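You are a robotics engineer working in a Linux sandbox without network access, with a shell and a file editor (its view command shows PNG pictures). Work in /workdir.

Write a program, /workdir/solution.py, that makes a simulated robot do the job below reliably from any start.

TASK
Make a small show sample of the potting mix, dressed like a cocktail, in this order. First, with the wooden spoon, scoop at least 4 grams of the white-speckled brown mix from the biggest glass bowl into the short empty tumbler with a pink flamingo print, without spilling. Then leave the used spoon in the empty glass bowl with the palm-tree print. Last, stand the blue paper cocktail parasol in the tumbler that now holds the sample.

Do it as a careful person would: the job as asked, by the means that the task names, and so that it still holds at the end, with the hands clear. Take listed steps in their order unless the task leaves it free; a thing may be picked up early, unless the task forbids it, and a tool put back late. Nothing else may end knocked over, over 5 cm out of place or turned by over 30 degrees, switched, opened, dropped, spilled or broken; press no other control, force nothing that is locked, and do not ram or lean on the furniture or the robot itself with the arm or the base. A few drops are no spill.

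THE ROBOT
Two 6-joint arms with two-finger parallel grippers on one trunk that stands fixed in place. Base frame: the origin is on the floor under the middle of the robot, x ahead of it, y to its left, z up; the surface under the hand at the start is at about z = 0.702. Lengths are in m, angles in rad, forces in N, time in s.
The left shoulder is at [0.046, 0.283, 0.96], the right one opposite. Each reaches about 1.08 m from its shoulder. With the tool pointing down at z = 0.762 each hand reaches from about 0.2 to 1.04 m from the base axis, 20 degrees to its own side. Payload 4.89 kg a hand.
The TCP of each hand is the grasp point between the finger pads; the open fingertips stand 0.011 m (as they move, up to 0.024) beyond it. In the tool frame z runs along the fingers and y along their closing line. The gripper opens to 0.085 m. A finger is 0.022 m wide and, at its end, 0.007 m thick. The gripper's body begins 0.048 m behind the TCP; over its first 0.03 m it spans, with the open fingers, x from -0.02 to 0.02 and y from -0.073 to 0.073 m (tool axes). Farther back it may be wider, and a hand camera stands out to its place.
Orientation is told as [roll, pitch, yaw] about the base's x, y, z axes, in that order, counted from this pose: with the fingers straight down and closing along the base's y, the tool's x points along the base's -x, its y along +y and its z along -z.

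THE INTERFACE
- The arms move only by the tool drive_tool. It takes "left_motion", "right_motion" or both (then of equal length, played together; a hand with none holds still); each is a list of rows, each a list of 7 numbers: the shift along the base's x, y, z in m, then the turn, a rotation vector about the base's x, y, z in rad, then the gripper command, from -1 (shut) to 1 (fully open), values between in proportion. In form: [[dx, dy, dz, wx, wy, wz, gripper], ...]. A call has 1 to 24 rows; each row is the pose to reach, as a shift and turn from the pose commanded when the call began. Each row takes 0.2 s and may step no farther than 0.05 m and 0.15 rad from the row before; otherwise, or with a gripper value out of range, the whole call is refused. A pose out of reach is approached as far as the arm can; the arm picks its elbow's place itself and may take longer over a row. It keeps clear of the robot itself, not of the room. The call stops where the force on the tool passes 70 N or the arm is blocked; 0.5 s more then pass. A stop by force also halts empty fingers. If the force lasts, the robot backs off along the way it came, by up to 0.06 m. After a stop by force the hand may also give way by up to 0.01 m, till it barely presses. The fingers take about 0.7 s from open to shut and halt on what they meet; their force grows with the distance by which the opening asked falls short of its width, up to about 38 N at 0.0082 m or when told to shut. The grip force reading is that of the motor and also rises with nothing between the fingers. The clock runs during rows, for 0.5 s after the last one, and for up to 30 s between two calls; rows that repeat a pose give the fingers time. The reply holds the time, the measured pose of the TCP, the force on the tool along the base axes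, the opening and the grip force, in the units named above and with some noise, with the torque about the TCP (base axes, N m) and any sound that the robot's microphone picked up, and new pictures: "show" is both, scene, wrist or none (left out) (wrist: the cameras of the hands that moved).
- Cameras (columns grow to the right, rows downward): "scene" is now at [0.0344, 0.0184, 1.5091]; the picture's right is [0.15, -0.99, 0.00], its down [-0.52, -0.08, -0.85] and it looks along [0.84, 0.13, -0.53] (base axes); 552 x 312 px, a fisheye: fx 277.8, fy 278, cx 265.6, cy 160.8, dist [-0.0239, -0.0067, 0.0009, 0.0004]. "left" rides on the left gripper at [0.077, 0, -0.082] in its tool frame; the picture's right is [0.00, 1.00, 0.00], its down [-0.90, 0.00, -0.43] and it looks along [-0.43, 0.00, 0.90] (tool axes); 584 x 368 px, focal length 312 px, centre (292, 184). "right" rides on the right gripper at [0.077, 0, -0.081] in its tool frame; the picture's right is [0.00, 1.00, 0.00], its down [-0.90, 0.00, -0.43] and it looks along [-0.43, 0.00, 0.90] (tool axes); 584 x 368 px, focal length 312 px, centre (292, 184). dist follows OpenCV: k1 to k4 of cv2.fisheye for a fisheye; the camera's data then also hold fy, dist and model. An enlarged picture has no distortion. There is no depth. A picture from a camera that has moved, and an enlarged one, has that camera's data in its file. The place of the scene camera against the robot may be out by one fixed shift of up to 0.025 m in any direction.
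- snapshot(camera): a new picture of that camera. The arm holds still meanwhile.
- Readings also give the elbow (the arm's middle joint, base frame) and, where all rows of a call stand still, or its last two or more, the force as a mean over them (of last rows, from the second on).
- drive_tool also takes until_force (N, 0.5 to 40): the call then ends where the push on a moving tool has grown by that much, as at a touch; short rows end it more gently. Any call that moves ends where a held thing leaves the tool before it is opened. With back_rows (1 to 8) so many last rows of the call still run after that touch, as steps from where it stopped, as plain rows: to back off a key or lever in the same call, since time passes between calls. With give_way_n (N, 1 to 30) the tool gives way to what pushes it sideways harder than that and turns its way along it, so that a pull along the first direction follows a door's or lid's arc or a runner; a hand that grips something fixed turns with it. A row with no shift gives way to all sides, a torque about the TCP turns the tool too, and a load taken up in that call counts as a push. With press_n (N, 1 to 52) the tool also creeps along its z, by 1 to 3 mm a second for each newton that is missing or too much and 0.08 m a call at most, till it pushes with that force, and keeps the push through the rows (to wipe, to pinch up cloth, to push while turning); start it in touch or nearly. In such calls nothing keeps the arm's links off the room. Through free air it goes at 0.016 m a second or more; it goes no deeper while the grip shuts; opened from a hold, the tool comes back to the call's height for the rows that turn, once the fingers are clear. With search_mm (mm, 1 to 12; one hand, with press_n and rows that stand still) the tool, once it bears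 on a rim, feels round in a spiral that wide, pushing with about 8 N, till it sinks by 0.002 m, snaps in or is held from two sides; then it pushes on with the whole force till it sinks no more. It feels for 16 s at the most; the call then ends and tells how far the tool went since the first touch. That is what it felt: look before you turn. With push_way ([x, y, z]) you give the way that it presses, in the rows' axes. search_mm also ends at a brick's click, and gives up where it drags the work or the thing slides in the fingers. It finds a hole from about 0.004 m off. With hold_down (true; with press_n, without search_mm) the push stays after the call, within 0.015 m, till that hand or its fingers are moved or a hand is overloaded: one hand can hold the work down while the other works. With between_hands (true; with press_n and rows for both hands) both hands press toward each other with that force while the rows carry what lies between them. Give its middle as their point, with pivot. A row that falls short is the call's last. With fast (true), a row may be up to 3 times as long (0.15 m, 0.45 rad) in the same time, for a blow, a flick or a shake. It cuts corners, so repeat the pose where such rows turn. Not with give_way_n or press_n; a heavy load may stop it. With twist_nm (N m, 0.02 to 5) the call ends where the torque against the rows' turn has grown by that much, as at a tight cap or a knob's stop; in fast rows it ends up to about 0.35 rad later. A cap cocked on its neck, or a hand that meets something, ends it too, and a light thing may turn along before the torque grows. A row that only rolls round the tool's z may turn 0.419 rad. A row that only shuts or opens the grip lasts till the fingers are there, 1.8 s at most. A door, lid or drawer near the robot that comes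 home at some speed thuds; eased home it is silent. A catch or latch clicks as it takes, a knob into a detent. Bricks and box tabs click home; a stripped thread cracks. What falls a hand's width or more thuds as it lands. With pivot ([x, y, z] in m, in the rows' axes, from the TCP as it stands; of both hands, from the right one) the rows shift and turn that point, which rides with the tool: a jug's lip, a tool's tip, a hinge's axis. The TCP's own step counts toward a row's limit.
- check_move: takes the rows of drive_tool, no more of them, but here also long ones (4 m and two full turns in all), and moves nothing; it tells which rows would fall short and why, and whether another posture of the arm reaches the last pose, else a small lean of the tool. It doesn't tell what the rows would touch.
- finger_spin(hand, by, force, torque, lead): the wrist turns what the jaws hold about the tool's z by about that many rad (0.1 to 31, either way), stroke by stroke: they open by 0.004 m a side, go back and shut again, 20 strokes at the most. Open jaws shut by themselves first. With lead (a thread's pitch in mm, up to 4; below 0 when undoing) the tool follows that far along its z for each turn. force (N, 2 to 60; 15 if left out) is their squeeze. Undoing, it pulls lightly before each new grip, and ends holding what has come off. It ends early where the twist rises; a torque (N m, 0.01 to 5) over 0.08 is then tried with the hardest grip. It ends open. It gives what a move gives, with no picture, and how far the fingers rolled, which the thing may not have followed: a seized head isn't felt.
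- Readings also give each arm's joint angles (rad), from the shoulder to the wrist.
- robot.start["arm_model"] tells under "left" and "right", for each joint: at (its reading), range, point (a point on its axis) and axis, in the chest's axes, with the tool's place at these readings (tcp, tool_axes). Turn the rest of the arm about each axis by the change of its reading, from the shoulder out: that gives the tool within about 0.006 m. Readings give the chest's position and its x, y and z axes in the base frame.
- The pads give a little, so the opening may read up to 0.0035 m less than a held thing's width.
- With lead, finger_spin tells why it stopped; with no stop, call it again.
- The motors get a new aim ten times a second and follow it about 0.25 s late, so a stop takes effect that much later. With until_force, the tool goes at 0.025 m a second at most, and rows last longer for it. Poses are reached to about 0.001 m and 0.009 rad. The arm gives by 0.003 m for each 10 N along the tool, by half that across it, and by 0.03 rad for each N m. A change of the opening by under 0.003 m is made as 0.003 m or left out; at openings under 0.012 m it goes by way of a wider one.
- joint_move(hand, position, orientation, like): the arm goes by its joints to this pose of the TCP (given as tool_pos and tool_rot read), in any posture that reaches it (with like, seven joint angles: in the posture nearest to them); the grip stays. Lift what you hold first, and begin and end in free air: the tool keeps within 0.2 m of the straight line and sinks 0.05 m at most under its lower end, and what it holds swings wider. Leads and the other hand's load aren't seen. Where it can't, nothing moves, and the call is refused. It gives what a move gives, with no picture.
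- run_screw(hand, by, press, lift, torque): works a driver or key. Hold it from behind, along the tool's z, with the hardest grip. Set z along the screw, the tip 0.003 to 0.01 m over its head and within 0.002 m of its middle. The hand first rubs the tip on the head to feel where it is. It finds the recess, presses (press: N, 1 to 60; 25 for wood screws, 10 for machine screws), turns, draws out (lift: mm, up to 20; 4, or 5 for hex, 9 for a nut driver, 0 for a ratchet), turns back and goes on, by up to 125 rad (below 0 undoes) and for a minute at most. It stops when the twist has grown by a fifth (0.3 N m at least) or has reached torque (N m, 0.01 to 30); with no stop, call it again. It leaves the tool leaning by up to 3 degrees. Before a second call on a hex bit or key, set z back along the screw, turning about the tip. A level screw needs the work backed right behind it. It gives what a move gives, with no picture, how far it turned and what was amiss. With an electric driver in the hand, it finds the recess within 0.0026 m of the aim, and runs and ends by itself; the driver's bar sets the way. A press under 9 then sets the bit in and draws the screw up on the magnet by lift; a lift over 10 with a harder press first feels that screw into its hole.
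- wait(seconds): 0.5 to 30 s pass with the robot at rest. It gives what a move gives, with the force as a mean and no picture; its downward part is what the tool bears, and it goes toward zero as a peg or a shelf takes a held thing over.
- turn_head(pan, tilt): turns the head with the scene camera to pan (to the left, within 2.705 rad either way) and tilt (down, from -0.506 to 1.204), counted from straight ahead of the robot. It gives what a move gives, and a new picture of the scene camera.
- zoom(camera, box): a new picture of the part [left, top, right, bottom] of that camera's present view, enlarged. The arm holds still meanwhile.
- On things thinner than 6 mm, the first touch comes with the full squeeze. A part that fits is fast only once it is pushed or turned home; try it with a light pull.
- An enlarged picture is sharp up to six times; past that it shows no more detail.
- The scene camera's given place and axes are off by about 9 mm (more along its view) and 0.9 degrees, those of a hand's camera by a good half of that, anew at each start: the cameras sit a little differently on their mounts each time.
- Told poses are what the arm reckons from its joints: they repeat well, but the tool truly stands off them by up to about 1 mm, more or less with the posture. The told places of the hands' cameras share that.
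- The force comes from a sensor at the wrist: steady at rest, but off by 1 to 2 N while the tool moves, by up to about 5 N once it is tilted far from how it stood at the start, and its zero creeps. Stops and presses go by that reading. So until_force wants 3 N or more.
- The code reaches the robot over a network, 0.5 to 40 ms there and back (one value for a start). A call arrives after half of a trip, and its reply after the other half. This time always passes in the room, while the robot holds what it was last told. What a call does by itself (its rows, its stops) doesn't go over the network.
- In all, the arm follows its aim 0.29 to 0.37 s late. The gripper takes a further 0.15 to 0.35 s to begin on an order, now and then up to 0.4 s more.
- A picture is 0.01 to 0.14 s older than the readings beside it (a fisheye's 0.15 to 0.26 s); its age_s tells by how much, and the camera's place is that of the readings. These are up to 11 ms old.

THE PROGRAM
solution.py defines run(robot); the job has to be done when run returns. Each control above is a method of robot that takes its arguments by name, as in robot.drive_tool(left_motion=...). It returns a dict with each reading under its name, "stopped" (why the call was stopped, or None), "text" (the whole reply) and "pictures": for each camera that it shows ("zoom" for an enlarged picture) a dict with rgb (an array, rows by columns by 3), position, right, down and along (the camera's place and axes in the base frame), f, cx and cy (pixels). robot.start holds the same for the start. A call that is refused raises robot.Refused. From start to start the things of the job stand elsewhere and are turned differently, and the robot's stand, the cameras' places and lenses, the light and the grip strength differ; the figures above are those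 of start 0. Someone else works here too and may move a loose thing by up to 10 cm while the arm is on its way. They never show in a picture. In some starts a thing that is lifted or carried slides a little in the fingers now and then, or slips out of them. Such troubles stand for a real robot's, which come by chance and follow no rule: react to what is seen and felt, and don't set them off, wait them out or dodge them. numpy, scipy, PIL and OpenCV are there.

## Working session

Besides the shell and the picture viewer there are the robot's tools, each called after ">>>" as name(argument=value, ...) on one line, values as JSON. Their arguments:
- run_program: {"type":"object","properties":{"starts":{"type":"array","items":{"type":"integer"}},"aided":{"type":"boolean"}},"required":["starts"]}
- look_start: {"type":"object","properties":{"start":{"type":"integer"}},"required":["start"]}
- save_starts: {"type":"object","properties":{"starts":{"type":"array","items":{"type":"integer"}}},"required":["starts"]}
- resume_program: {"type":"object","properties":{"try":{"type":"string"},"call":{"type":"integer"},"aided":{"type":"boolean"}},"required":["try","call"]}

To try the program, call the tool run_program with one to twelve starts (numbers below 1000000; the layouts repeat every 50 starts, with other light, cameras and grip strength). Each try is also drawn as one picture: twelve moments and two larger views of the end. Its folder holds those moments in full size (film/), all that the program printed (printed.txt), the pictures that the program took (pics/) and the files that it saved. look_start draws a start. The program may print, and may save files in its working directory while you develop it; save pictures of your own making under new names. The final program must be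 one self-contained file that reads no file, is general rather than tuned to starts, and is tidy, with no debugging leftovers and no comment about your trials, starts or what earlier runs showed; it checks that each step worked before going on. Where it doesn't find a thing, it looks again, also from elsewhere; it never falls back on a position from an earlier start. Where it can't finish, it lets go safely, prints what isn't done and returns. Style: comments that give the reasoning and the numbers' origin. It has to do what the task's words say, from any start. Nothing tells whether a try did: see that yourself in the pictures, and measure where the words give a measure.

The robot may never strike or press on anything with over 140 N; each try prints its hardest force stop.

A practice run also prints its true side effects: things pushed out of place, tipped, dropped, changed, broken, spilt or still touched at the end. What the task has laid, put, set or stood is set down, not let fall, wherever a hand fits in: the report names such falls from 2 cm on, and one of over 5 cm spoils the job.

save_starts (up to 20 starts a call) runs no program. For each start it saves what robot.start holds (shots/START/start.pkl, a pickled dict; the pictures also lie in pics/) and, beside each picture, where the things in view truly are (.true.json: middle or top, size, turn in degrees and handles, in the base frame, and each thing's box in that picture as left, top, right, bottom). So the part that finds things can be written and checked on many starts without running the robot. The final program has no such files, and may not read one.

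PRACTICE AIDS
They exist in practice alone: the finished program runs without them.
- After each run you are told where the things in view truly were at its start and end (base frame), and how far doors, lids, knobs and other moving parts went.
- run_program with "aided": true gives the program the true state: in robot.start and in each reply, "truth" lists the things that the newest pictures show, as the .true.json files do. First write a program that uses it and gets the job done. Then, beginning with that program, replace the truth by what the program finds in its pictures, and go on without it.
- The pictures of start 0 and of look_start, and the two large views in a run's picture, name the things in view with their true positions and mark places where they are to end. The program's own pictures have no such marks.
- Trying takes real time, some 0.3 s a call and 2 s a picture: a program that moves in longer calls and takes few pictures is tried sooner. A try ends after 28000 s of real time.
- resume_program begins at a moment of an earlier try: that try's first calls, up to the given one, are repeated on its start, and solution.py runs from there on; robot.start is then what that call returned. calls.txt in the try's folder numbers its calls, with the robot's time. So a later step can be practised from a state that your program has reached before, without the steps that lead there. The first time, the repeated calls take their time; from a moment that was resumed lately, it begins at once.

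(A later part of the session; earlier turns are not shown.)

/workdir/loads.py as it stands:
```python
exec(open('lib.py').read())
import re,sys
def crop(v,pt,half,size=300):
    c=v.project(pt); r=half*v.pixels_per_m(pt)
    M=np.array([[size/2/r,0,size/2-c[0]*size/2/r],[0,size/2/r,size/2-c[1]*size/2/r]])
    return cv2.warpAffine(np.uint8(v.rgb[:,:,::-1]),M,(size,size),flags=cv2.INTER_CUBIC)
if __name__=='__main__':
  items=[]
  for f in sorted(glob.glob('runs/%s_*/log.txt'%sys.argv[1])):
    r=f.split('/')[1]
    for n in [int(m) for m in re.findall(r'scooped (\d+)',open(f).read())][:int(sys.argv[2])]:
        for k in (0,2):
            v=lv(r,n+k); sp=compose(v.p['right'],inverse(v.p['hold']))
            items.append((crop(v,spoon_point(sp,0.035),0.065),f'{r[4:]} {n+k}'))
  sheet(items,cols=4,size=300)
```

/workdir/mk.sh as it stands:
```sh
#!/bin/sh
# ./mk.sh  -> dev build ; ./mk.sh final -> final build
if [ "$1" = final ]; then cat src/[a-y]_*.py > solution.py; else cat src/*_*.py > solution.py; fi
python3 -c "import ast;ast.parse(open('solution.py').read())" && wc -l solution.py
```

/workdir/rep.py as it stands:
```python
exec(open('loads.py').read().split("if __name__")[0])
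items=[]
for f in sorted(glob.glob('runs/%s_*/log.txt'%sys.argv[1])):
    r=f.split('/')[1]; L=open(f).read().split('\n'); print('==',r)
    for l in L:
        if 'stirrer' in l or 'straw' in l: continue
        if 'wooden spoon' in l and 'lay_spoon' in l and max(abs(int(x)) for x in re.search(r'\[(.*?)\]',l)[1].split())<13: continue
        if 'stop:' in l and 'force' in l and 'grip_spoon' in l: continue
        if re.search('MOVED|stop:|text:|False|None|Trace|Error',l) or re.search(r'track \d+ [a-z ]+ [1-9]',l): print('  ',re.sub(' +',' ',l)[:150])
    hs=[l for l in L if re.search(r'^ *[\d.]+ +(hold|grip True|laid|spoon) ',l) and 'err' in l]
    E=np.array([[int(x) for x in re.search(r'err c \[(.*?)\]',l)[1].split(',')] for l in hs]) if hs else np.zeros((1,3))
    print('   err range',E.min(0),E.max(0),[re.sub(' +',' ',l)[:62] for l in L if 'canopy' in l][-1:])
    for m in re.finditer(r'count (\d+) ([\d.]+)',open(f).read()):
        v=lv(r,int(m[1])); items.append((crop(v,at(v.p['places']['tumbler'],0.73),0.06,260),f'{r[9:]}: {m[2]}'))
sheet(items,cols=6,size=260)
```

```bash
cd /workdir && python3 rep.py 078 | grep -v 'None q\|force .*lay_spoon\|force stand_parasol>set_parasol\|thud'
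```

```text
== 078_start266
    52.8 * MOVED wooden spoon [-43 -36 0] tilt 7 fill_tumbler>take_spoon_to_work>carry_spoon>grip_spoon>close_in
    52.8 still 14 False
    52.8 * MOVED wooden spoon [-17 -17 0] tilt 0 fill_tumbler>take_spoon_to_work>carry_spoon>grip_spoon>close_in
    54.8 grip False [-250 18] 0.0 [0 0] -0.0 0.028
   270.1 * MOVED paper cocktail parasol [ 7 5 -4] tilt 27 stand_parasol>set_parasol
   err range [-4 -1 -5] [7 0 2] ['302.7 canopy 77 2 [459 70 790] 11.6 14 miss 0.2 [-1 2 2]']
== 078_start267
    44.6 * MOVED medium palm-print bowl [-14 -65 0] tilt 0 fill_tumbler>take_spoon_to_work>carry_spoon>grip_spoon>close_in
    44.6 track 12 empty bowl 59 q 0.44 [2 8]
    44.6 still 12 False
    45.7 grip False [-250 18] 0.0 [0 0] -0.0 0.0284
    55.5 track 13 empty bowl 7 q 0.45 [-2 3]
    85.3 stop: stopped in row 2 (right hand): the force fill_tumbler>take_spoon_to_work>carry_spoon
   err range [-4 -1 -5] [2 1 3] ['300.2 canopy 74 2 [413 -65 788] 9.7 12 miss 0.3 [ 2 -2 3]']
== 078_start268
   err range [-4 -1 -6] [6 1 0] ['237.7 canopy 60 2 [303 -45 790] 8.7 11 miss 0.3 [2 1 2]']
== 078_start269
    49.9 * MOVED wooden spoon [ 16 -48 0] tilt 0 fill_tumbler>take_spoon_to_work>carry_spoon>grip_spoon>close_in
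    49.9 still 14 False
    51.8 grip False [-250 18] 0.0 [0 0] -0.0 0.0279
   err range [-3 -1 -6] [2 1 2] ['268.7 canopy 67 2 [282 -74 790] 10.2 12 miss 0.3 [-1 1 2]']
== 078_start270
    55.8 * MOVED wooden spoon [4 0 0] tilt 3 fill_tumbler>take_spoon_to_work>carry_spoon>grip_spoon
   err range [-4 -1 -7] [3 4 0] ['249.6 canopy 60 2 [442 -99 789] 10.6 13 miss 0.3 [-1 1 3]']
== 078_start271
   216.7 parasol taken False 0.0199 
   240.3 stop: stopped in row 1 (left hand): the held t stand_parasol>set_parasol
   244.4 * MOVED paper cocktail parasol [-13 4 -4] tilt 25 stand_parasol>find_parasol>measure_parasol
   err range [-5 -2 -6] [0 1 0] ['283.0 canopy 78 2 [293 -33 789] 10.6 10 miss 0.3 [-3 1 2]']
== 078_start272
    50.6 * MOVED wooden spoon [-44 -40 0] tilt 2 fill_tumbler>take_spoon_to_work>carry_spoon>grip_spoon>close_in
    50.6 still 14 False
    50.6 * MOVED wooden spoon [-12 -12 0] tilt 0 fill_tumbler>take_spoon_to_work>carry_spoon>grip_spoon>close_in
    52.5 grip False [-250 18] 0.0 [0 0] -0.0 0.0285
   err range [-1 -1 -6] [7 1 2] ['297.3 canopy 75 2 [343 -17 791] 9.9 11 miss 0.3 [-2 3 0]']
== 078_start273
   157.7 * MOVED wooden spoon [13 7 -8] tilt 26 fill_tumbler>lay_spoon
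   259.4 track 51 tumbler 4 q 0.64 [0 2]
   330.3 stop: stopped in row 9 (left hand): the held t stand_parasol>set_parasol>close_in
   363.6 easiest 1 None
   363.6 parasol set -150.0 False
   375.9 * MOVED paper cocktail parasol [ 3 -3 -7] tilt 70 stand_parasol>lay_parasol
   404.6 track 95 tumbler 4 q 0.60 [0 2]
   412.7 * MOVED paper cocktail parasol [ 5 -5 -4] tilt 18 stand_parasol>set_parasol
   err range [-16  -2  -9] [2 1 3] ['420.9 canopy 99 2 [391 16 786] 13.6 18 miss 0.3 [-2 3 3]']
== 078_start274
   err range [-4  0 -7] [2 3 2] ['238.4 canopy 60 2 [304 -17 790] 9.8 12 miss 0.3 [ 2 -2 2]']
== 078_start275
   err range [-1 -2 -5] [4 1 1] ['237.1 canopy 60 2 [313 10 790] 9.0 11 miss 0.3 [3 1 1]']
== 078_start276
   err range [-2 -2 -5] [3 1 2] ['240.3 canopy 60 2 [237 -7 790] 10.0 13 miss 0.3 [-2 0 1]']
== 078_start277
    57.8 * MOVED wooden spoon [4 0 0] tilt 3 fill_tumbler>take_spoon_to_work>carry_spoon>grip_spoon
   180.6 track 42 big bowl 5 q 0.41 [5 5]
   180.6 still 42 False
   182.3 grip False [-225 9] 30.0 [0 0] -0.0 0.0275
   186.0 track 43 big bowl 4 q 0.53 [6 1]
   err range [-5 -1 -6] [1 4 0] ['260.1 canopy 67 2 [462 0 790] 11.8 13 miss 0.2 [ 2 -1 2]']
```

View /workdir/view/a.png

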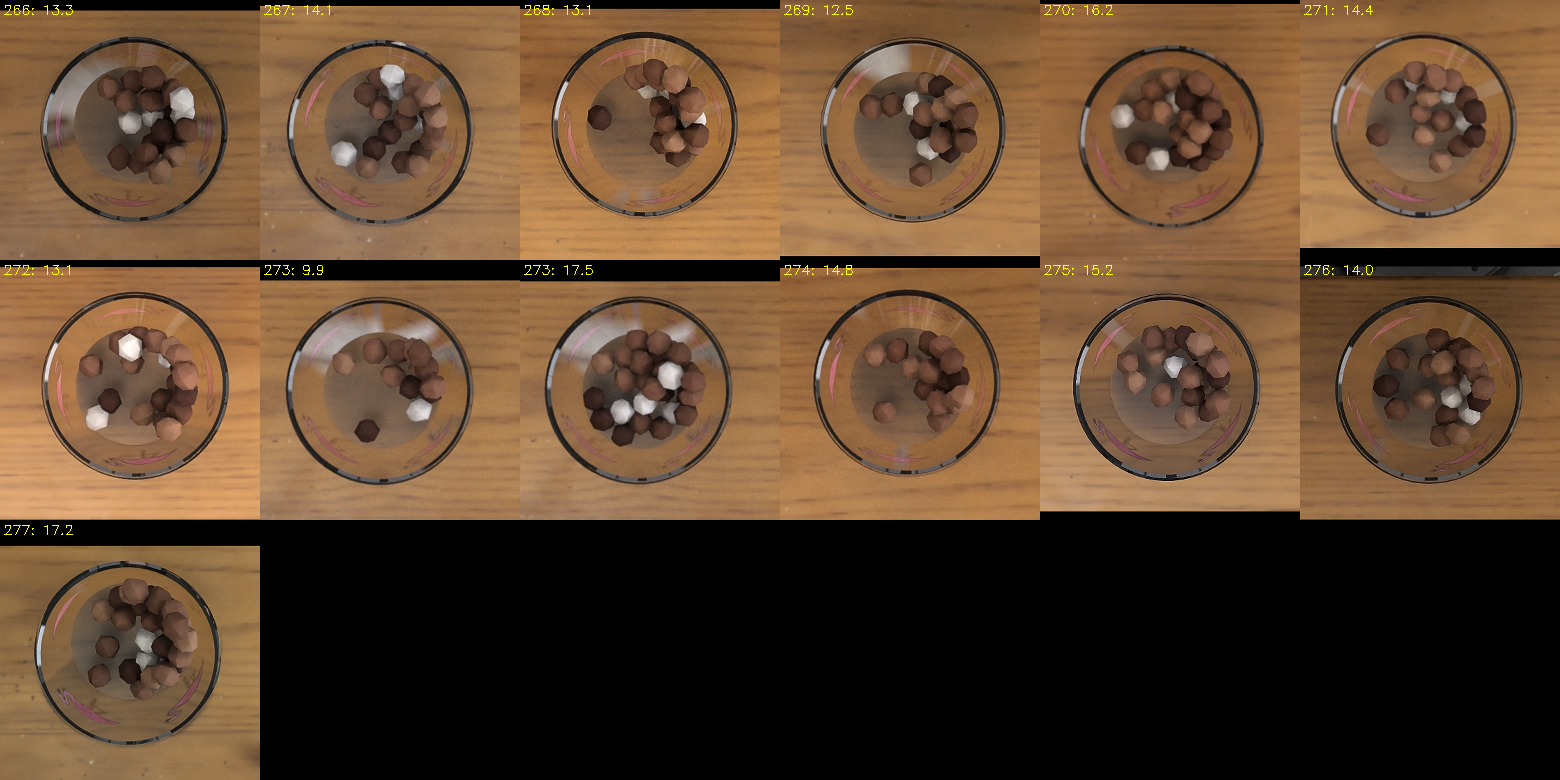

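```bash
cd /workdir && cp -r src src_bak11 && cat exp_drop4.py && ./mk.sh && (echo DROPS=2; cat exp_drop4.py) >> solution.py
```

```text
def run(robot):
    spy = Spy(robot); j = Job(spy); arm = j.left
    patch(Job, 'take_parasol', lambda r, s, p, slack: print('miss' if r is None else 'S' if r[2] < 0 else 'L%d' % dg(r[4]) if tilt_of(p) > 0.8 else 'K', end=' '))
    patch(Job, 'lay_parasol', lambda r, s, h: print('laid', end=' '))
    Slipped.__init__ = lambda s: print('LOST', end=' ')
    def state():
        arm.park(); j.head.look(np.array([0.6, 0.05, 0.75]), 0.4); t = DEV['truth']['paper cocktail parasol']; return t['centre'], t['tilt']
    try:
        arm.calibrate(); j.right.park()
        j.head.look(np.array([0.6, -0.05, 0.75]), 0.4)
        j.places = {g: at(tc(n), g.rim) for g, n in NAMES.items()}; j.head.match(j.places)
        j.head.look(np.array([0.8, 0.05, 0.75]), 0.4); a = at(tc('paper cocktail parasol')[:2] - (0.10, 0.008), 0.89)
        rng = np.random.default_rng(int(abs(a[0] * 1e4) + j.places[TUMBLER][0] * 1e5 + robot.start['pictures']['scene']['rgb'].sum() % 1000))
        for k, share in enumerate([0, *rng.permutation(np.linspace(0.1, 0.75, DROPS) + rng.uniform(-0.05, 0.05, DROPS))]):
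            hold = None
            for _ in range(4):
                with suppress(Slipped):
                    hold = j.take_parasol(j.find_parasol(), 0.002)
                if hold is not None: break
            b = at(j.places[TUMBLER], 0.94); p = a + share * (b - a); d = unit(b - a)
            with suppress(Slipped):
                if k: arm.travel(carrying(pose_of(p - 0.02 * d, pitch=-1.1 * (1 - share)), hold))
                arm.release(); arm.width = 0.0
                rows = arm.rows(np.array([arm.pose + pose_of(k * d) for k in (0.005, 0.02, 0.05, 0.09, 0.12, 0.14)]))
                for r in rows['left_motion'][int(k > 0):]: r[6] = -0.6
                arm.note(spy.drive_tool(**rows))
            arm.fingers(0.03); s = state(); log('DROPPED', share, s); print('dropped %.2f' % share, s, end=' ')
            t0 = DEV['t']; j.bad_grips = []
            j.stand_parasol(); print('ok', state()[1], int(DEV['t'] - t0))
    except Exception: traceback.print_exc(file=LOG); print(traceback.format_exc()[-120:])
1562 solution.py
```

>>> run_program(starts=[278,279,300,301,302,303,304,305], aided=true)

```text
start 278: the program ran to its end; ended at 283 s after 394 calls; force stops 0; side effects: none; picture: runs/079_start278/film.png
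truly, at the start (base frame, m): wooden spoon middle [0.545, -0.115, 0.71], turned 88.0 degrees; big palm-print bowl middle [0.9, -0.056, 0.758], turned -90.0 degrees; flamingo tumbler middle [0.321, -0.037, 0.745], turned 145.0 degrees; medium palm-print bowl middle [0.675, -0.125, 0.742], turned -85.0 degrees; paper cocktail parasol middle [0.921, 0.169, 0.83], turned -85.0 degrees; small flamingo bowl middle [0.71, 0.245, 0.738], turned -35.0 degrees; flour scoop middle [0.565, 0.18, 0.723], turned -86.0 degrees; plain glass tumbler middle [0.615, 0.375, 0.745], turned -20.0 degrees; palm-print tumbler middle [0.74, 0.385, 0.745], turned 0.0 degrees; small palm-print bowl middle [0.725, 0.075, 0.738], turned -70.0 degrees; spotted paper straw middle [0.942, 0.165, 0.825], turned -88.0 degrees; small nursery pot middle [0.595, -0.37, 0.744], turned -90.0 degrees; potted tradescantia middle [0.909, 0.308, 0.863], turned -90.0 degrees; tall flamingo glass middle [0.929, 0.17, 0.782], turned -90.0 degrees; potted climbing plant middle [0.79, -0.32, 0.815], turned -90.0 degrees
truly, at the end (base frame, m): wooden spoon middle [0.545, -0.115, 0.71], turned 88.0 degrees; big palm-print bowl middle [0.9, -0.056, 0.758], turned -90.0 degrees; flamingo tumbler middle [0.321, -0.037, 0.745], turned 145.0 degrees; medium palm-print bowl middle [0.675, -0.125, 0.742], turned -85.0 degrees; paper cocktail parasol middle [0.297, -0.051, 0.761], turned 15.0 degrees; small nursery pot middle [0.595, -0.37, 0.744], turned -90.0 degrees; plain glass tumbler middle [0.615, 0.375, 0.745], turned -20.0 degrees
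truly, parts that move: left table drawer slides from 0 (shut) to 300 (open) mm: 0 at the start, 0 to 0 on the way, 0 at the end
K dropped 0.00 ([0.846, 0.164, 0.72], 70) L78 ok 8 49
K dropped 0.79 ([0.415, -0.001, 0.72], 70) S laid L78 ok 10 99
K dropped 0.14 ([0.791, 0.13, 0.75], 17) K ok 7 37

start 279: the program ran to its end; ended at 450 s after 737 calls; force stops 0; side effects: parasol was dropped, not set down; picture: runs/079_start279/film.png
truly, at the start (base frame, m): wooden spoon middle [0.493, -0.104, 0.71], turned 110.0 degrees; big palm-print bowl middle [0.9, -0.006, 0.758], turned -90.0 degrees; flamingo tumbler middle [0.305, 0.066, 0.745], turned -140.0 degrees; medium palm-print bowl middle [0.675, -0.075, 0.742], turned -85.0 degrees; paper cocktail parasol middle [0.921, 0.219, 0.83], turned -85.0 degrees; small flamingo bowl middle [0.71, 0.295, 0.738], turned -35.0 degrees; plain glass tumbler middle [0.615, 0.425, 0.745], turned -20.0 degrees; palm-print tumbler middle [0.74, 0.435, 0.745], turned 0.0 degrees; flamingo stirrer middle [0.938, 0.229, 0.808], turned -89.0 degrees; flour scoop middle [0.565, 0.23, 0.723], turned -86.0 degrees; small nursery pot middle [0.595, -0.32, 0.744], turned -90.0 degrees; potted tradescantia middle [0.909, 0.358, 0.863], turned -90.0 degrees; spotted paper straw middle [0.942, 0.215, 0.825], turned -88.0 degrees; small palm-print bowl middle [0.725, 0.125, 0.738], turned -70.0 degrees; potted climbing plant middle [0.79, -0.27, 0.815], turned -90.0 degrees; tall flamingo glass middle [0.929, 0.22, 0.782], turned -90.0 degrees
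truly, at the end (base frame, m): wooden spoon middle [0.493, -0.104, 0.71], turned 110.0 degrees; big palm-print bowl middle [0.9, -0.006, 0.758], turned -90.0 degrees; flamingo tumbler middle [0.305, 0.066, 0.745], turned -140.0 degrees; medium palm-print bowl middle [0.675, -0.075, 0.742], turned -85.0 degrees; paper cocktail parasol middle [0.892, 0.181, 0.72], turned 91.0 degrees; small palm-print bowl middle [0.725, 0.125, 0.738], turned -70.0 degrees; spotted paper straw middle [0.942, 0.213, 0.825], turned -89.0 degrees; flour scoop middle [0.565, 0.23, 0.723], turned -86.0 degrees; small flamingo bowl middle [0.71, 0.295, 0.738], turned -35.0 degrees; tall flamingo glass middle [0.929, 0.221, 0.782], turned -90.0 degrees; potted climbing plant middle [0.79, -0.27, 0.815], turned -90.0 degrees; small nursery pot middle [0.595, -0.32, 0.744], turned -90.0 degrees; kitchen scale tare button middle [0.549, -0.58, 0.721], slid to -0.0 (shut 0.0, open 0.002); potted tradescantia middle [0.908, 0.362, 0.863], turned -94.0 degrees
truly, parts that move: pull-out reading board slides from 0 (shut) to 150 (open) mm: 150 at the start, 150 to 150 on the way, 150 at the end; left table drawer slides from 0 (shut) to 300 (open) mm: 0 at the start, 0 to 0 on the way, 0 at the end; kitchen scale tare button slides from 0 (shut) to 2 (open) mm: -0 at the start, -0 to -0 on the way, -0 at the end
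K dropped 0.00 ([0.848, 0.201, 0.72], 70) L78 ok 9 50
LOST K dropped 0.71 ([0.453, 0.125, 0.72], 70) L78 ok 11 50
K LOST dropped 0.12 ([0.892, 0.181, 0.72], 70) miss miss miss miss miss miss miss miss miss miss miss miss miss miss n.py", line 931, in tries
    raise GiveUp(trouble)
<run_path>.GiveUp: the parasol doesn't come to stand in the tumbler

start 300: the program ran to its end; ended at 478 s after 650 calls; force stops 0; side effects: parasol was dropped, not set down; picture: runs/079_start300/film.png
truly, at the start (base frame, m): wooden spoon middle [0.545, -0.165, 0.71], turned 88.0 degrees; big palm-print bowl middle [0.9, -0.106, 0.758], turned -90.0 degrees; flamingo tumbler middle [0.387, -0.022, 0.745], turned 75.0 degrees; medium palm-print bowl middle [0.675, -0.175, 0.742], turned -85.0 degrees; paper cocktail parasol middle [0.921, 0.119, 0.83], turned -85.0 degrees; potted climbing plant middle [0.79, -0.37, 0.815], turned -90.0 degrees; small nursery pot middle [0.595, -0.42, 0.744], turned -90.0 degrees; flour scoop middle [0.565, 0.13, 0.723], turned -86.0 degrees; small flamingo bowl middle [0.71, 0.195, 0.738], turned -35.0 degrees; plain glass tumbler middle [0.615, 0.325, 0.745], turned -20.0 degrees; flamingo tumbler middle [0.979, -0.26, 0.745], turned -90.0 degrees; small palm-print bowl middle [0.725, 0.025, 0.738], turned -70.0 degrees
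truly, at the end (base frame, m): wooden spoon middle [0.545, -0.165, 0.71], turned 88.0 degrees; big palm-print bowl middle [0.9, -0.106, 0.758], turned -90.0 degrees; flamingo tumbler middle [0.373, -0.032, 0.745], turned 72.0 degrees; medium palm-print bowl middle [0.675, -0.175, 0.742], turned -85.0 degrees; paper cocktail parasol middle [0.349, -0.046, 0.761], turned -107.0 degrees; small nursery pot middle [0.595, -0.42, 0.744], turned -90.0 degrees
truly, parts that move: pull-out reading board slides from 0 (shut) to 150 (open) mm: 150 at the start, 150 to 150 on the way, 150 at the end; left table drawer slides from 0 (shut) to 300 (open) mm: 0 at the start, 0 to 0 on the way, 0 at the end
K dropped 0.00 ([0.843, 0.115, 0.72], 70) L78 ok 9 52
LOST K dropped 0.12 ([0.69, 0.007, 0.773], 149) miss S laid L78 ok 8 122
LOST K dropped 0.76 ([0.471, 0.004, 0.72], 70) LOST S LOST L78 LOST K ok 7 149

start 301: the program ran to its end; ended at 434 s after 783 calls; force stops 0; side effects: parasol was dropped, not set down; picture: runs/079_start301/film.png
truly, at the start (base frame, m): wooden spoon middle [0.545, -0.115, 0.71], turned 88.0 degrees; big palm-print bowl middle [0.9, -0.056, 0.758], turned -90.0 degrees; flamingo tumbler middle [0.391, 0.049, 0.745], turned -131.0 degrees; medium palm-print bowl middle [0.675, -0.125, 0.742], turned -85.0 degrees; paper cocktail parasol middle [0.921, 0.169, 0.83], turned -85.0 degrees; potted climbing plant middle [0.79, -0.32, 0.815], turned -90.0 degrees; small nursery pot middle [0.595, -0.37, 0.744], turned -90.0 degrees; small flamingo bowl middle [0.71, 0.245, 0.738], turned -35.0 degrees; flour scoop middle [0.565, 0.18, 0.723], turned -86.0 degrees; plain glass tumbler middle [0.615, 0.375, 0.745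], turned -20.0 degrees; palm-print tumbler middle [0.74, 0.385, 0.745], turned 0.0 degrees; small palm-print bowl middle [0.725, 0.075, 0.738], turned -70.0 degrees; flamingo tumbler middle [0.979, -0.21, 0.745], turned -90.0 degrees; potted tradescantia middle [0.909, 0.308, 0.863], turned -90.0 degrees; kitchen scale middle [0.635, -0.575, 0.711], turned -90.0 degrees; tall flamingo glass middle [0.929, 0.17, 0.782], turned -90.0 degrees
truly, at the end (base frame, m): wooden spoon middle [0.545, -0.115, 0.71], turned 88.0 degrees; big palm-print bowl middle [0.9, -0.056, 0.758], turned -90.0 degrees; flamingo tumbler middle [0.391, 0.049, 0.745], turned -131.0 degrees; medium palm-print bowl middle [0.675, -0.125, 0.742], turned -85.0 degrees; paper cocktail parasol middle [0.838, 0.132, 0.72], turned -59.0 degrees; small palm-print bowl middle [0.725, 0.075, 0.738], turned -70.0 degrees; flour scoop middle [0.573, 0.18, 0.723], turned -86.0 degrees; spotted paper straw middle [0.941, 0.164, 0.825], turned -93.0 degrees; small flamingo bowl middle [0.71, 0.245, 0.738], turned -35.0 degrees; tall flamingo glass middle [0.929, 0.17, 0.782], turned -90.0 degrees; potted climbing plant middle [0.79, -0.32, 0.815], turned -90.0 degrees; small nursery pot middle [0.595, -0.37, 0.744], turned -90.0 degrees
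truly, parts that move: pull-out reading board slides from 0 (shut) to 150 (open) mm: 150 at the start, 150 to 150 on the way, 150 at the end; left table drawer slides from 0 (shut) to 300 (open) mm: 0 at the start, 0 to 0 on the way, 0 at the end
K dropped 0.00 ([0.84, 0.163, 0.72], 70) L78 ok 8 49
K dropped 0.70 ([0.515, 0.063, 0.72], 70) L78 ok 8 48
K dropped 0.12 ([0.838, 0.132, 0.72], 70) miss miss miss miss miss miss miss miss miss miss miss miss miss miss n.py", line 931, in tries
    raise GiveUp(trouble)
<run_path>.GiveUp: the parasol doesn't come to stand in the tumbler

start 302: the program ran to its end; ended at 359 s after 471 calls; force stops 0; side effects: parasol was dropped, not set down; picture: runs/079_start302/film.png
truly, at the start (base frame, m): wooden spoon middle [0.595, -0.165, 0.71], turned 88.0 degrees; big palm-print bowl middle [0.95, -0.106, 0.758], turned -90.0 degrees; flamingo tumbler middle [0.448, 0.01, 0.745], turned -57.0 degrees; medium palm-print bowl middle [0.725, -0.175, 0.742], turned -85.0 degrees; paper cocktail parasol middle [0.971, 0.119, 0.83], turned -85.0 degrees; small nursery pot middle [0.645, -0.42, 0.744], turned -90.0 degrees; potted climbing plant middle [0.84, -0.37, 0.815], turned -90.0 degrees; plain glass tumbler middle [0.665, 0.325, 0.745], turned -20.0 degrees; flour scoop middle [0.615, 0.13, 0.723], turned -86.0 degrees; small flamingo bowl middle [0.76, 0.195, 0.738], turned -35.0 degrees; palm-print tumbler middle [0.79, 0.335, 0.745], turned 0.0 degrees
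truly, at the end (base frame, m): wooden spoon middle [0.595, -0.165, 0.71], turned 88.0 degrees; big palm-print bowl middle [0.95, -0.106, 0.758], turned -90.0 degrees; flamingo tumbler middle [0.448, 0.01, 0.745], turned -57.0 degrees; medium palm-print bowl middle [0.725, -0.175, 0.742], turned -85.0 degrees; paper cocktail parasol middle [0.424, -0.002, 0.76], turned -131.0 degrees
truly, parts that move: pull-out reading board slides from 0 (shut) to 150 (open) mm: 150 at the start, 150 to 150 on the way, 150 at the end; left table drawer slides from 0 (shut) to 300 (open) mm: 0 at the start, 0 to 0 on the way, 0 at the end
K dropped 0.00 ([0.895, 0.115, 0.72], 70) miss L78 ok 10 69
K dropped 0.14 ([0.785, 0.013, 0.776], 157) S laid L78 ok 8 98
K dropped 0.74 ([0.545, 0.029, 0.72], 70) S laid L78 ok 9 90

start 303: the program ran to its end; ended at 197 s after 277 calls; force stops 0; side effects: parasol is still touched; parasol was dropped, not set down; picture: runs/079_start303/film.png
truly, at the start (base frame, m): wooden spoon middle [0.421, -0.089, 0.71], turned 93.0 degrees; big palm-print bowl middle [0.85, -0.106, 0.758], turned -90.0 degrees; flamingo tumbler middle [0.283, -0.039, 0.745], turned -2.0 degrees; medium palm-print bowl middle [0.625, -0.175, 0.742], turned -85.0 degrees; paper cocktail parasol middle [0.871, 0.119, 0.83], turned -85.0 degrees; small flamingo bowl middle [0.66, 0.195, 0.738], turned -35.0 degrees; potted climbing plant middle [0.74, -0.37, 0.815], turned -90.0 degrees; flamingo stirrer middle [0.888, 0.129, 0.808], turned -89.0 degrees; spotted paper straw middle [0.892, 0.115, 0.825], turned -88.0 degrees; palm-print tumbler middle [0.69, 0.335, 0.745], turned 0.0 degrees; potted tradescantia middle [0.859, 0.259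, 0.863], turned -90.0 degrees; small palm-print bowl middle [0.675, 0.025, 0.738], turned -70.0 degrees; plain glass tumbler middle [0.565, 0.325, 0.745], turned -20.0 degrees; tall flamingo glass middle [0.879, 0.12, 0.782], turned -90.0 degrees; flour scoop middle [0.515, 0.13, 0.723], turned -86.0 degrees; small nursery pot middle [0.545, -0.42, 0.744], turned -90.0 degrees
truly, at the end (base frame, m): wooden spoon middle [0.421, -0.089, 0.71], turned 93.0 degrees; big palm-print bowl middle [0.85, -0.106, 0.758], turned -90.0 degrees; flamingo tumbler middle [0.283, -0.039, 0.745], turned -2.0 degrees; medium palm-print bowl middle [0.625, -0.175, 0.742], turned -85.0 degrees; small nursery pot middle [0.545, -0.42, 0.744], turned -90.0 degrees; plain glass tumbler middle [0.565, 0.325, 0.745], turned -20.0 degrees
truly, parts that move: pull-out reading board slides from 0 (shut) to 150 (open) mm: 150 at the start, 150 to 150 on the way, 150 at the end; left table drawer slides from 0 (shut) to 300 (open) mm: 0 at the start, 0 to 0 on the way, 0 at the end
K dropped 0.00 ([0.793, 0.113, 0.72], 70) miss L78 ok 9 69
LOST find_parasol
    raise GiveUp("the parasol is nowhere to be seen")
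<run_path>.GiveUp: the parasol is nowhere to be seen

start 304: the program ran to its end; ended at 268 s after 380 calls; force stops 0; side effects: parasol is still touched; parasol was dropped, not set down; picture: runs/079_start304/film.png
truly, at the start (base frame, m): wooden spoon middle [0.595, -0.115, 0.71], turned 88.0 degrees; big palm-print bowl middle [0.95, -0.056, 0.758], turned -90.0 degrees; flamingo tumbler middle [0.426, 0.004, 0.745], turned -168.0 degrees; medium palm-print bowl middle [0.725, -0.125, 0.742], turned -85.0 degrees; paper cocktail parasol middle [0.971, 0.169, 0.83], turned -85.0 degrees; potted climbing plant middle [0.84, -0.32, 0.815], turned -90.0 degrees; small nursery pot middle [0.645, -0.37, 0.744], turned -90.0 degrees; small flamingo bowl middle [0.76, 0.245, 0.738], turned -35.0 degrees; flour scoop middle [0.615, 0.18, 0.723], turned -86.0 degrees; plain glass tumbler middle [0.665, 0.375, 0.745], turned -20.0 degrees; small palm-print bowl middle [0.775, 0.075, 0.738], turned -70.0 degrees; palm-print tumbler middle [0.79, 0.385, 0.745], turned 0.0 degrees; potted tradescantia middle [0.959, 0.308, 0.863], turned -90.0 degrees; tall flamingo glass middle [0.979, 0.17, 0.782], turned -90.0 degrees; kitchen scale middle [0.685, -0.575, 0.711], turned -90.0 degrees
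truly, at the end (base frame, m): wooden spoon middle [0.595, -0.115, 0.71], turned 88.0 degrees; big palm-print bowl middle [0.95, -0.056, 0.758], turned -90.0 degrees; flamingo tumbler middle [0.426, 0.004, 0.745], turned -168.0 degrees; medium palm-print bowl middle [0.725, -0.125, 0.742], turned -85.0 degrees; paper cocktail parasol middle [0.933, 0.119, 0.873], turned 52.0 degrees; spotted paper straw middle [0.992, 0.163, 0.825], turned -82.0 degrees; tall flamingo glass middle [0.979, 0.17, 0.782], turned -90.0 degrees; small palm-print bowl middle [0.775, 0.075, 0.738], turned -70.0 degrees; potted tradescantia middle [0.959, 0.308, 0.863], turned -90.0 degrees; small flamingo bowl middle [0.76, 0.245, 0.738], turned -35.0 degrees; palm-print tumbler middle [0.79, 0.385, 0.745], turned 0.0 degrees; flour scoop middle [0.615, 0.18, 0.723], turned -86.0 degrees; flamingo tumbler middle [1.029, -0.21, 0.745], turned -90.0 degrees; open plant book middle [1.207, -0.058, 0.682], turned -97.0 degrees
truly, parts that move: pull-out reading board slides from 0 (shut) to 150 (open) mm: 150 at the start, 150 to 150 on the way, 150 at the end; left table drawer slides from 0 (shut) to 300 (open) mm: 0 at the start, 0 to 0 on the way, 0 at the end
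K dropped 0.00 ([0.894, 0.166, 0.72], 70) L78 ok 11 53
K dropped 0.78 ([0.513, 0.044, 0.72], 70) S laid L78 ok 10 87
K LOST dropped 0.06 ([0.934, 0.135, 0.72], 70) L78 OfReach(f"a place is out of the {self.side} arm's reach")
<run_path>.OutOfReach: a place is out of the left arm's reach

start 305: the program ran to its end; ended at 293 s after 510 calls; force stops 0; side effects: parasol was dropped, not set down; picture: runs/079_start305/film.png
truly, at the start (base frame, m): wooden spoon middle [0.545, -0.115, 0.71], turned 88.0 degrees; big palm-print bowl middle [0.9, -0.056, 0.758], turned -90.0 degrees; flamingo tumbler middle [0.413, -0.037, 0.745], turned -17.0 degrees; medium palm-print bowl middle [0.675, -0.125, 0.742], turned -85.0 degrees; paper cocktail parasol middle [0.921, 0.169, 0.83], turned -85.0 degrees; small flamingo bowl middle [0.71, 0.245, 0.738], turned -35.0 degrees; flour scoop middle [0.565, 0.18, 0.723], turned -86.0 degrees; plain glass tumbler middle [0.615, 0.375, 0.745], turned -20.0 degrees; palm-print tumbler middle [0.74, 0.385, 0.745], turned 0.0 degrees; small palm-print bowl middle [0.725, 0.075, 0.738], turned -70.0 degrees; potted climbing plant middle [0.79, -0.32, 0.815], turned -90.0 degrees; small nursery pot middle [0.595, -0.37, 0.744], turned -90.0 degrees; potted tradescantia middle [0.909, 0.308, 0.863], turned -90.0 degrees; tall flamingo glass middle [0.929, 0.17, 0.782], turned -90.0 degrees
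truly, at the end (base frame, m): wooden spoon middle [0.545, -0.115, 0.71], turned 88.0 degrees; big palm-print bowl middle [0.9, -0.056, 0.758], turned -90.0 degrees; flamingo tumbler middle [0.413, -0.037, 0.745], turned -17.0 degrees; medium palm-print bowl middle [0.675, -0.125, 0.742], turned -85.0 degrees; paper cocktail parasol middle [0.843, 0.163, 0.72], turned -88.0 degrees; small palm-print bowl middle [0.725, 0.075, 0.738], turned -70.0 degrees; flour scoop middle [0.565, 0.18, 0.723], turned -86.0 degrees; small flamingo bowl middle [0.71, 0.245, 0.738], turned -35.0 degrees; spotted paper straw middle [0.942, 0.163, 0.825], turned -86.0 degrees; flamingo stirrer middle [0.938, 0.178, 0.809], turned -91.0 degrees; tall flamingo glass middle [0.93, 0.17, 0.782], turned -90.0 degrees; plain glass tumbler middle [0.615, 0.375, 0.745], turned -20.0 degrees; small nursery pot middle [0.595, -0.37, 0.744], turned -90.0 degrees; potted tradescantia middle [0.908, 0.311, 0.863], turned -92.0 degrees; palm-print tumbler middle [0.74, 0.385, 0.745], turned 0.0 degrees; potted climbing plant middle [0.79, -0.32, 0.815], turned -90.0 degrees
truly, parts that move: pull-out reading board slides from 0 (shut) to 150 (open) mm: 150 at the start, 150 to 150 on the way, 150 at the end; left table drawer slides from 0 (shut) to 300 (open) mm: 0 at the start, 0 to 0 on the way, 0 at the end
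K dropped 0.00 ([0.843, 0.163, 0.72], 70) miss miss miss miss miss miss miss miss miss miss miss miss miss miss n.py", line 931, in tries
    raise GiveUp(trouble)
<run_path>.GiveUp: the parasol doesn't come to stand in the tumbler
```

```bash
cd /workdir && for s in 305 301; do echo == $s; awk '/DROPPED/{n=NR} {a[NR]=$0} END{for(i=n;i<=NR;i++)print a[i]}' runs/079_start$s/log.txt | sed 's/  */ /g' | cut -c1-130 | head -70; done
```

```text
== 305
 40.9 DROPPED 0 ([0.843, 0.163, 0.72], 70)
 46.4 canopy 15 2 [814 168 729] 69.7 70 miss 0.3 [-3 -1 2]
 46.4 easiest 7 26 78.0 [ -1.9 8.6 -12.8]
 54.7 canopy 17 1 [813 167 731] 69.7 70 miss 0.1 [-2 0 0]
 54.7 canopy 17 1 [813 167 731] 69.7 70 miss 0.1 [-2 0 0]
 56.0 stop: stopped in row 1 (left hand): the force stand_parasol>take_parasol>close_in
 57.1 parasol taken False 0.0196 
 61.5 canopy 19 2 [813 168 730] 70.4 70 miss 0.2 [-3 0 1]
 61.5 easiest 7 -43 70.0 [-5.1 -0.4 1.7]
 70.7 canopy 21 1 [813 167 731] 70.4 70 miss 0.2 [-1 1 0]
 70.7 canopy 21 1 [813 167 731] 70.4 70 miss 0.2 [-1 1 0]
 73.5 canopy 22 1 [814 166 730] 70.4 70 miss 0.2 [-1 0 1]
 73.5 canopy 22 2 [814 167 730] 69.8 70 miss 0.1 [-1 -1 1]
 75.0 stop: stopped in row 1 (left hand): the force stand_parasol>take_parasol>close_in
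 76.1 parasol taken False 0.02 
 80.7 canopy 24 2 [814 168 730] 70.0 70 miss 0.2 [-3 0 1]
 80.7 easiest 7 26 78.0 [ -1.8 8.2 -12.1]
 89.0 canopy 26 1 [813 168 731] 70.0 70 miss 0.2 [-2 1 0]
 89.0 canopy 26 1 [813 168 731] 70.0 70 miss 0.2 [-2 1 0]
 90.8 stop: stopped in row 1 (left hand): the force stand_parasol>take_parasol>close_in
 91.8 parasol taken False 0.0204 
 96.0 canopy 28 2 [814 168 729] 69.8 70 miss 0.2 [-4 -1 2]
 96.0 easiest 7 26 78.0 [ -1.7 8.5 -11.5]
104.3 canopy 30 1 [813 167 731] 69.8 70 miss 0.2 [-2 0 0]
104.3 canopy 30 1 [813 167 731] 69.8 70 miss 0.2 [-2 0 0]
106.2 stop: stopped in row 2 (left hand): the force stand_parasol>take_parasol>close_in
107.3 parasol taken False 0.0196 
111.6 canopy 32 2 [813 168 730] 70.8 70 miss 0.2 [-3 0 1]
111.6 easiest 7 -43 70.0 [-5. -0.8 1.3]
120.7 canopy 34 1 [813 167 731] 70.8 70 miss 0.2 [-1 1 0]
120.7 canopy 34 1 [813 167 731] 70.8 70 miss 0.2 [-1 1 0]
123.5 canopy 35 1 [813 167 730] 70.8 70 miss 0.2 [-1 0 1]
123.5 canopy 35 2 [814 167 730] 69.9 70 miss 0.1 [-1 -1 1]
125.1 stop: stopped in row 1 (left hand): the force stand_parasol>take_parasol>close_in
126.2 parasol taken False 0.02 
130.7 canopy 37 2 [813 168 730] 70.7 70 miss 0.2 [-3 0 0]
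130.7 easiest 7 -43 70.0 [-5. -0.7 1.4]
139.8 canopy 39 1 [814 167 731] 70.7 70 miss 0.2 [-1 1 1]
139.8 canopy 39 1 [814 167 731] 70.7 70 miss 0.2 [-1 1 1]
142.6 canopy 40 1 [814 166 730] 70.7 70 miss 0.2 [-1 0 1]
142.6 canopy 40 2 [814 167 730] 69.9 70 miss 0.1 [-1 -1 1]
144.2 stop: stopped in row 1 (left hand): the force stand_parasol>take_parasol>close_in
145.3 parasol taken False 0.0204 
149.9 canopy 42 2 [813 168 730] 71.3 70 miss 0.2 [-3 1 1]
149.9 easiest 7 -43 70.0 [-4.9 -1.3 1.2]
159.3 canopy 44 1 [813 167 731] 71.3 70 miss 0.3 [-1 2 0]
159.3 canopy 44 1 [813 167 731] 71.3 70 miss 0.3 [-1 2 0]
162.1 canopy 45 1 [814 167 730] 71.3 70 miss 0.3 [-1 1 1]
162.1 canopy 45 2 [814 167 730] 69.8 70 miss 0.1 [-1 -1 1]
163.7 stop: stopped in row 1 (left hand): the force stand_parasol>take_parasol>close_in
164.8 parasol taken False 0.02 
169.4 canopy 47 2 [814 168 729] 69.5 70 miss 0.1 [-3 -1 1]
169.4 easiest 7 26 78.0 [ -1.9 8.8 -12.2]
177.8 * MOVED flamingo stirrer [ 1 1 -1] tilt 15 stand_parasol>take_parasol>close_in
177.8 canopy 49 1 [813 167 731] 69.5 70 miss 0.2 [-2 0 0]
177.8 canopy 49 1 [813 167 731] 69.5 70 miss 0.2 [-2 0 0]
179.6 stop: stopped in row 1 (left hand): the force stand_parasol>take_parasol>close_in
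180.7 parasol taken False 0.02 
184.9 canopy 51 2 [814 168 729] 69.6 70 miss 0.1 [-3 -1 1]
184.9 easiest 7 26 78.0 [ -1.9 8.7 -12.5]
188.4 * MOVED flamingo stirrer [-1 -1 1] tilt 15 stand_parasol>take_parasol>close_in
193.6 canopy 53 1 [813 167 731] 69.6 70 miss 0.1 [-2 0 0]
193.6 canopy 53 1 [813 167 731] 69.6 70 miss 0.1 [-2 0 0]
195.3 stop: stopped in row 1 (left hand): the force stand_parasol>take_parasol>close_in
196.4 parasol taken False 0.0204 
200.6 canopy 55 2 [814 168 730] 70.2 70 miss 0.1 [-3 0 1]
200.6 easiest 7 -51 70.0 [-5.1 -0.2 1.8]
210.2 canopy 57 1 [814 167 730] 70.2 70 miss 0.2 [-1 0 1]
210.2 canopy 57 1 [814 167 730] 70.2 70 miss 0.2 [-1 0 1]
213.0 canopy 58 1 [814 167 730] 70.2 70 miss 0.2 [-2 -1 1]
== 301
193.8 DROPPED 0.12288492782268956 ([0.838, 0.132, 0.72], 70)
199.2 canopy 65 2 [814 116 729] 69.6 70 miss 0.4 [-1 -7 3]
199.2 easiest 7 -25 80.0 [ 17.3 29.6 -24. ]
207.4 stop: stopped in row 6 (left hand): the force stand_parasol>take_parasol>close_in
207.4 parasol taken False 0.0198 
212.2 canopy 68 2 [814 116 729] 69.0 70 miss 0.4 [-6 -4 3]
212.2 easiest 7 -25 80.0 [ 16. 29.7 -29.8]
218.8 stop: stopped in row 3 (left hand): the force stand_parasol>take_parasol>close_in
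218.8 parasol taken False 0.0201 
223.9 canopy 71 2 [814 116 729] 69.8 70 miss 0.6 [ 0 -7 3]
223.9 easiest 7 -25 80.0 [ 16.3 29.4 -24.4]
232.0 stop: stopped in row 5 (left hand): the force stand_parasol>take_parasol>close_in
232.0 parasol taken False 0.0198 
236.8 canopy 74 2 [814 116 729] 69.8 70 miss 0.5 [-5 -4 2]
236.8 easiest 7 -51 70.0 [20.1 0.3 3. ]
246.1 canopy 76 1 [812 120 732] 69.8 70 miss 0.1 [ 0 -2 1]
246.1 canopy 76 1 [812 120 732] 69.8 70 miss 0.1 [ 0 -2 1]
248.9 canopy 77 1 [812 121 731] 69.8 70 miss 0.1 [ 0 -1 1]
248.9 canopy 77 2 [812 121 731] 69.8 70 miss 0.2 [ 0 -1 2]
250.3 stop: stopped in row 1 (left hand): the force stand_parasol>take_parasol>close_in
251.4 parasol taken False 0.0201 
256.0 canopy 79 2 [814 116 729] 69.3 70 miss 0.5 [-6 -4 3]
256.0 easiest 7 -51 70.0 [20.2 0.7 2.3]
265.3 canopy 81 1 [812 120 731] 69.3 70 miss 0.2 [-1 -2 2]
265.3 canopy 81 1 [812 120 731] 69.3 70 miss 0.2 [-1 -2 2]
268.1 canopy 82 1 [812 121 731] 69.3 70 miss 0.2 [-1 -1 2]
268.1 canopy 82 2 [812 121 731] 69.7 70 miss 0.2 [ 0 -1 2]
269.4 stop: stopped in row 1 (left hand): the force stand_parasol>take_parasol>close_in
270.5 parasol taken False 0.0201 
275.1 canopy 84 2 [814 116 729] 69.3 70 miss 0.5 [-5 -4 2]
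275.1 easiest 7 -51 70.0 [20.2 0.7 2.2]
284.4 canopy 86 1 [812 120 731] 69.3 70 miss 0.2 [-1 -2 2]
284.4 canopy 86 1 [812 120 731] 69.3 70 miss 0.2 [-1 -2 2]
287.1 canopy 87 1 [811 121 731] 69.3 70 miss 0.1 [-1 -1 1]
287.1 canopy 87 2 [812 121 730] 69.7 70 miss 0.2 [-1 -1 2]
288.5 stop: stopped in row 1 (left hand): the force stand_parasol>take_parasol>close_in
289.7 parasol taken False 0.0198 
294.3 * MOVED spotted paper straw [1 1 0] tilt 16 stand_parasol>find_parasol>measure_parasol
294.3 canopy 89 2 [815 116 729] 70.7 70 miss 0.4 [ 0 -7 4]
294.3 easiest 7 -51 70.0 [23.6 -0.5 -7.3]
303.6 canopy 91 1 [812 120 732] 70.7 70 miss 0.2 [ 2 -1 1]
303.6 canopy 91 1 [812 120 732] 70.7 70 miss 0.2 [ 2 -1 1]
306.2 canopy 92 1 [812 121 731] 70.7 70 miss 0.1 [ 1 -1 1]
306.2 canopy 92 2 [812 120 731] 70.1 70 miss 0.2 [ 0 -1 2]
307.8 stop: stopped in row 2 (left hand): the force stand_parasol>take_parasol>close_in
308.9 parasol taken False 0.0201 
313.2 canopy 94 2 [815 116 728] 69.1 70 miss 0.6 [-1 -7 4]
313.2 easiest 7 -25 80.0 [ 16.5 30.1 -24.1]
321.2 stop: stopped in row 5 (left hand): the force stand_parasol>take_parasol>close_in
321.2 parasol taken False 0.0201 
325.9 canopy 97 2 [814 116 729] 70.7 70 miss 0.5 [ 1 -7 3]
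325.9 easiest 7 -51 70.0 [23.7 -0.5 -7.3]
335.3 canopy 99 1 [812 120 732] 70.7 70 miss 0.1 [ 2 -1 1]
335.3 canopy 99 1 [812 120 732] 70.7 70 miss 0.1 [ 2 -1 1]
337.9 canopy 100 1 [812 121 731] 70.7 70 miss 0.2 [ 1 -1 1]
337.9 canopy 100 2 [812 120 731] 70.1 70 miss 0.2 [ 1 -1 2]
339.4 stop: stopped in row 1 (left hand): the force stand_parasol>take_parasol>close_in
340.5 parasol taken False 0.0201 
344.9 canopy 102 2 [815 116 728] 70.9 70 miss 0.5 [ 0 -7 4]
344.9 easiest 7 -51 70.0 [23.2 -0.7 -7.6]
354.2 canopy 104 1 [812 121 732] 70.9 70 miss 0.2 [ 2 -2 2]
354.2 canopy 104 1 [812 121 732] 70.9 70 miss 0.2 [ 2 -2 2]
356.9 canopy 105 1 [812 121 731] 70.9 70 miss 0.3 [ 1 -1 2]
356.9 canopy 105 2 [812 121 731] 70.1 70 miss 0.2 [ 1 -1 2]
358.4 stop: stopped in row 1 (left hand): the force stand_parasol>take_parasol>close_in
359.4 parasol taken False 0.0201 
363.8 canopy 107 2 [814 116 729] 69.9 70 miss 0.4 [-5 -4 3]
363.8 easiest 7 -51 70.0 [19.8 0.1 2.8]
373.1 canopy 109 1 [812 120 732] 69.9 70 miss 0.2 [ 0 -2 2]
373.1 canopy 109 1 [812 120 732] 69.9 70 miss 0.2 [ 0 -2 2]
```

```bash
cd /workdir && ls runs/079_start305 | head; grep -n "until_force" runs/079_start305/calls.txt | head -20 | cut -c1-260; grep MOVED runs/079_start305/log.txt | sed 's/  */ /g' | cut -c1-120
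```

```text
calls.txt
film
film.png
log.txt
pics
printed.txt
solution.py
v001.pkl
v002.pkl
v003.pkl
 26.8 * MOVED flamingo stirrer [-2 -1 0] tilt 15 take_parasol
 34.0 * MOVED paper cocktail parasol [ -1 4 -159] tilt 70 
177.8 * MOVED flamingo stirrer [ 1 1 -1] tilt 15 stand_parasol>take_parasol>close_in
188.4 * MOVED flamingo stirrer [-1 -1 1] tilt 15 stand_parasol>take_parasol>close_in
246.4 * MOVED flamingo stirrer [ 0 -1 1] tilt 15 stand_parasol>take_parasol>close_in
```

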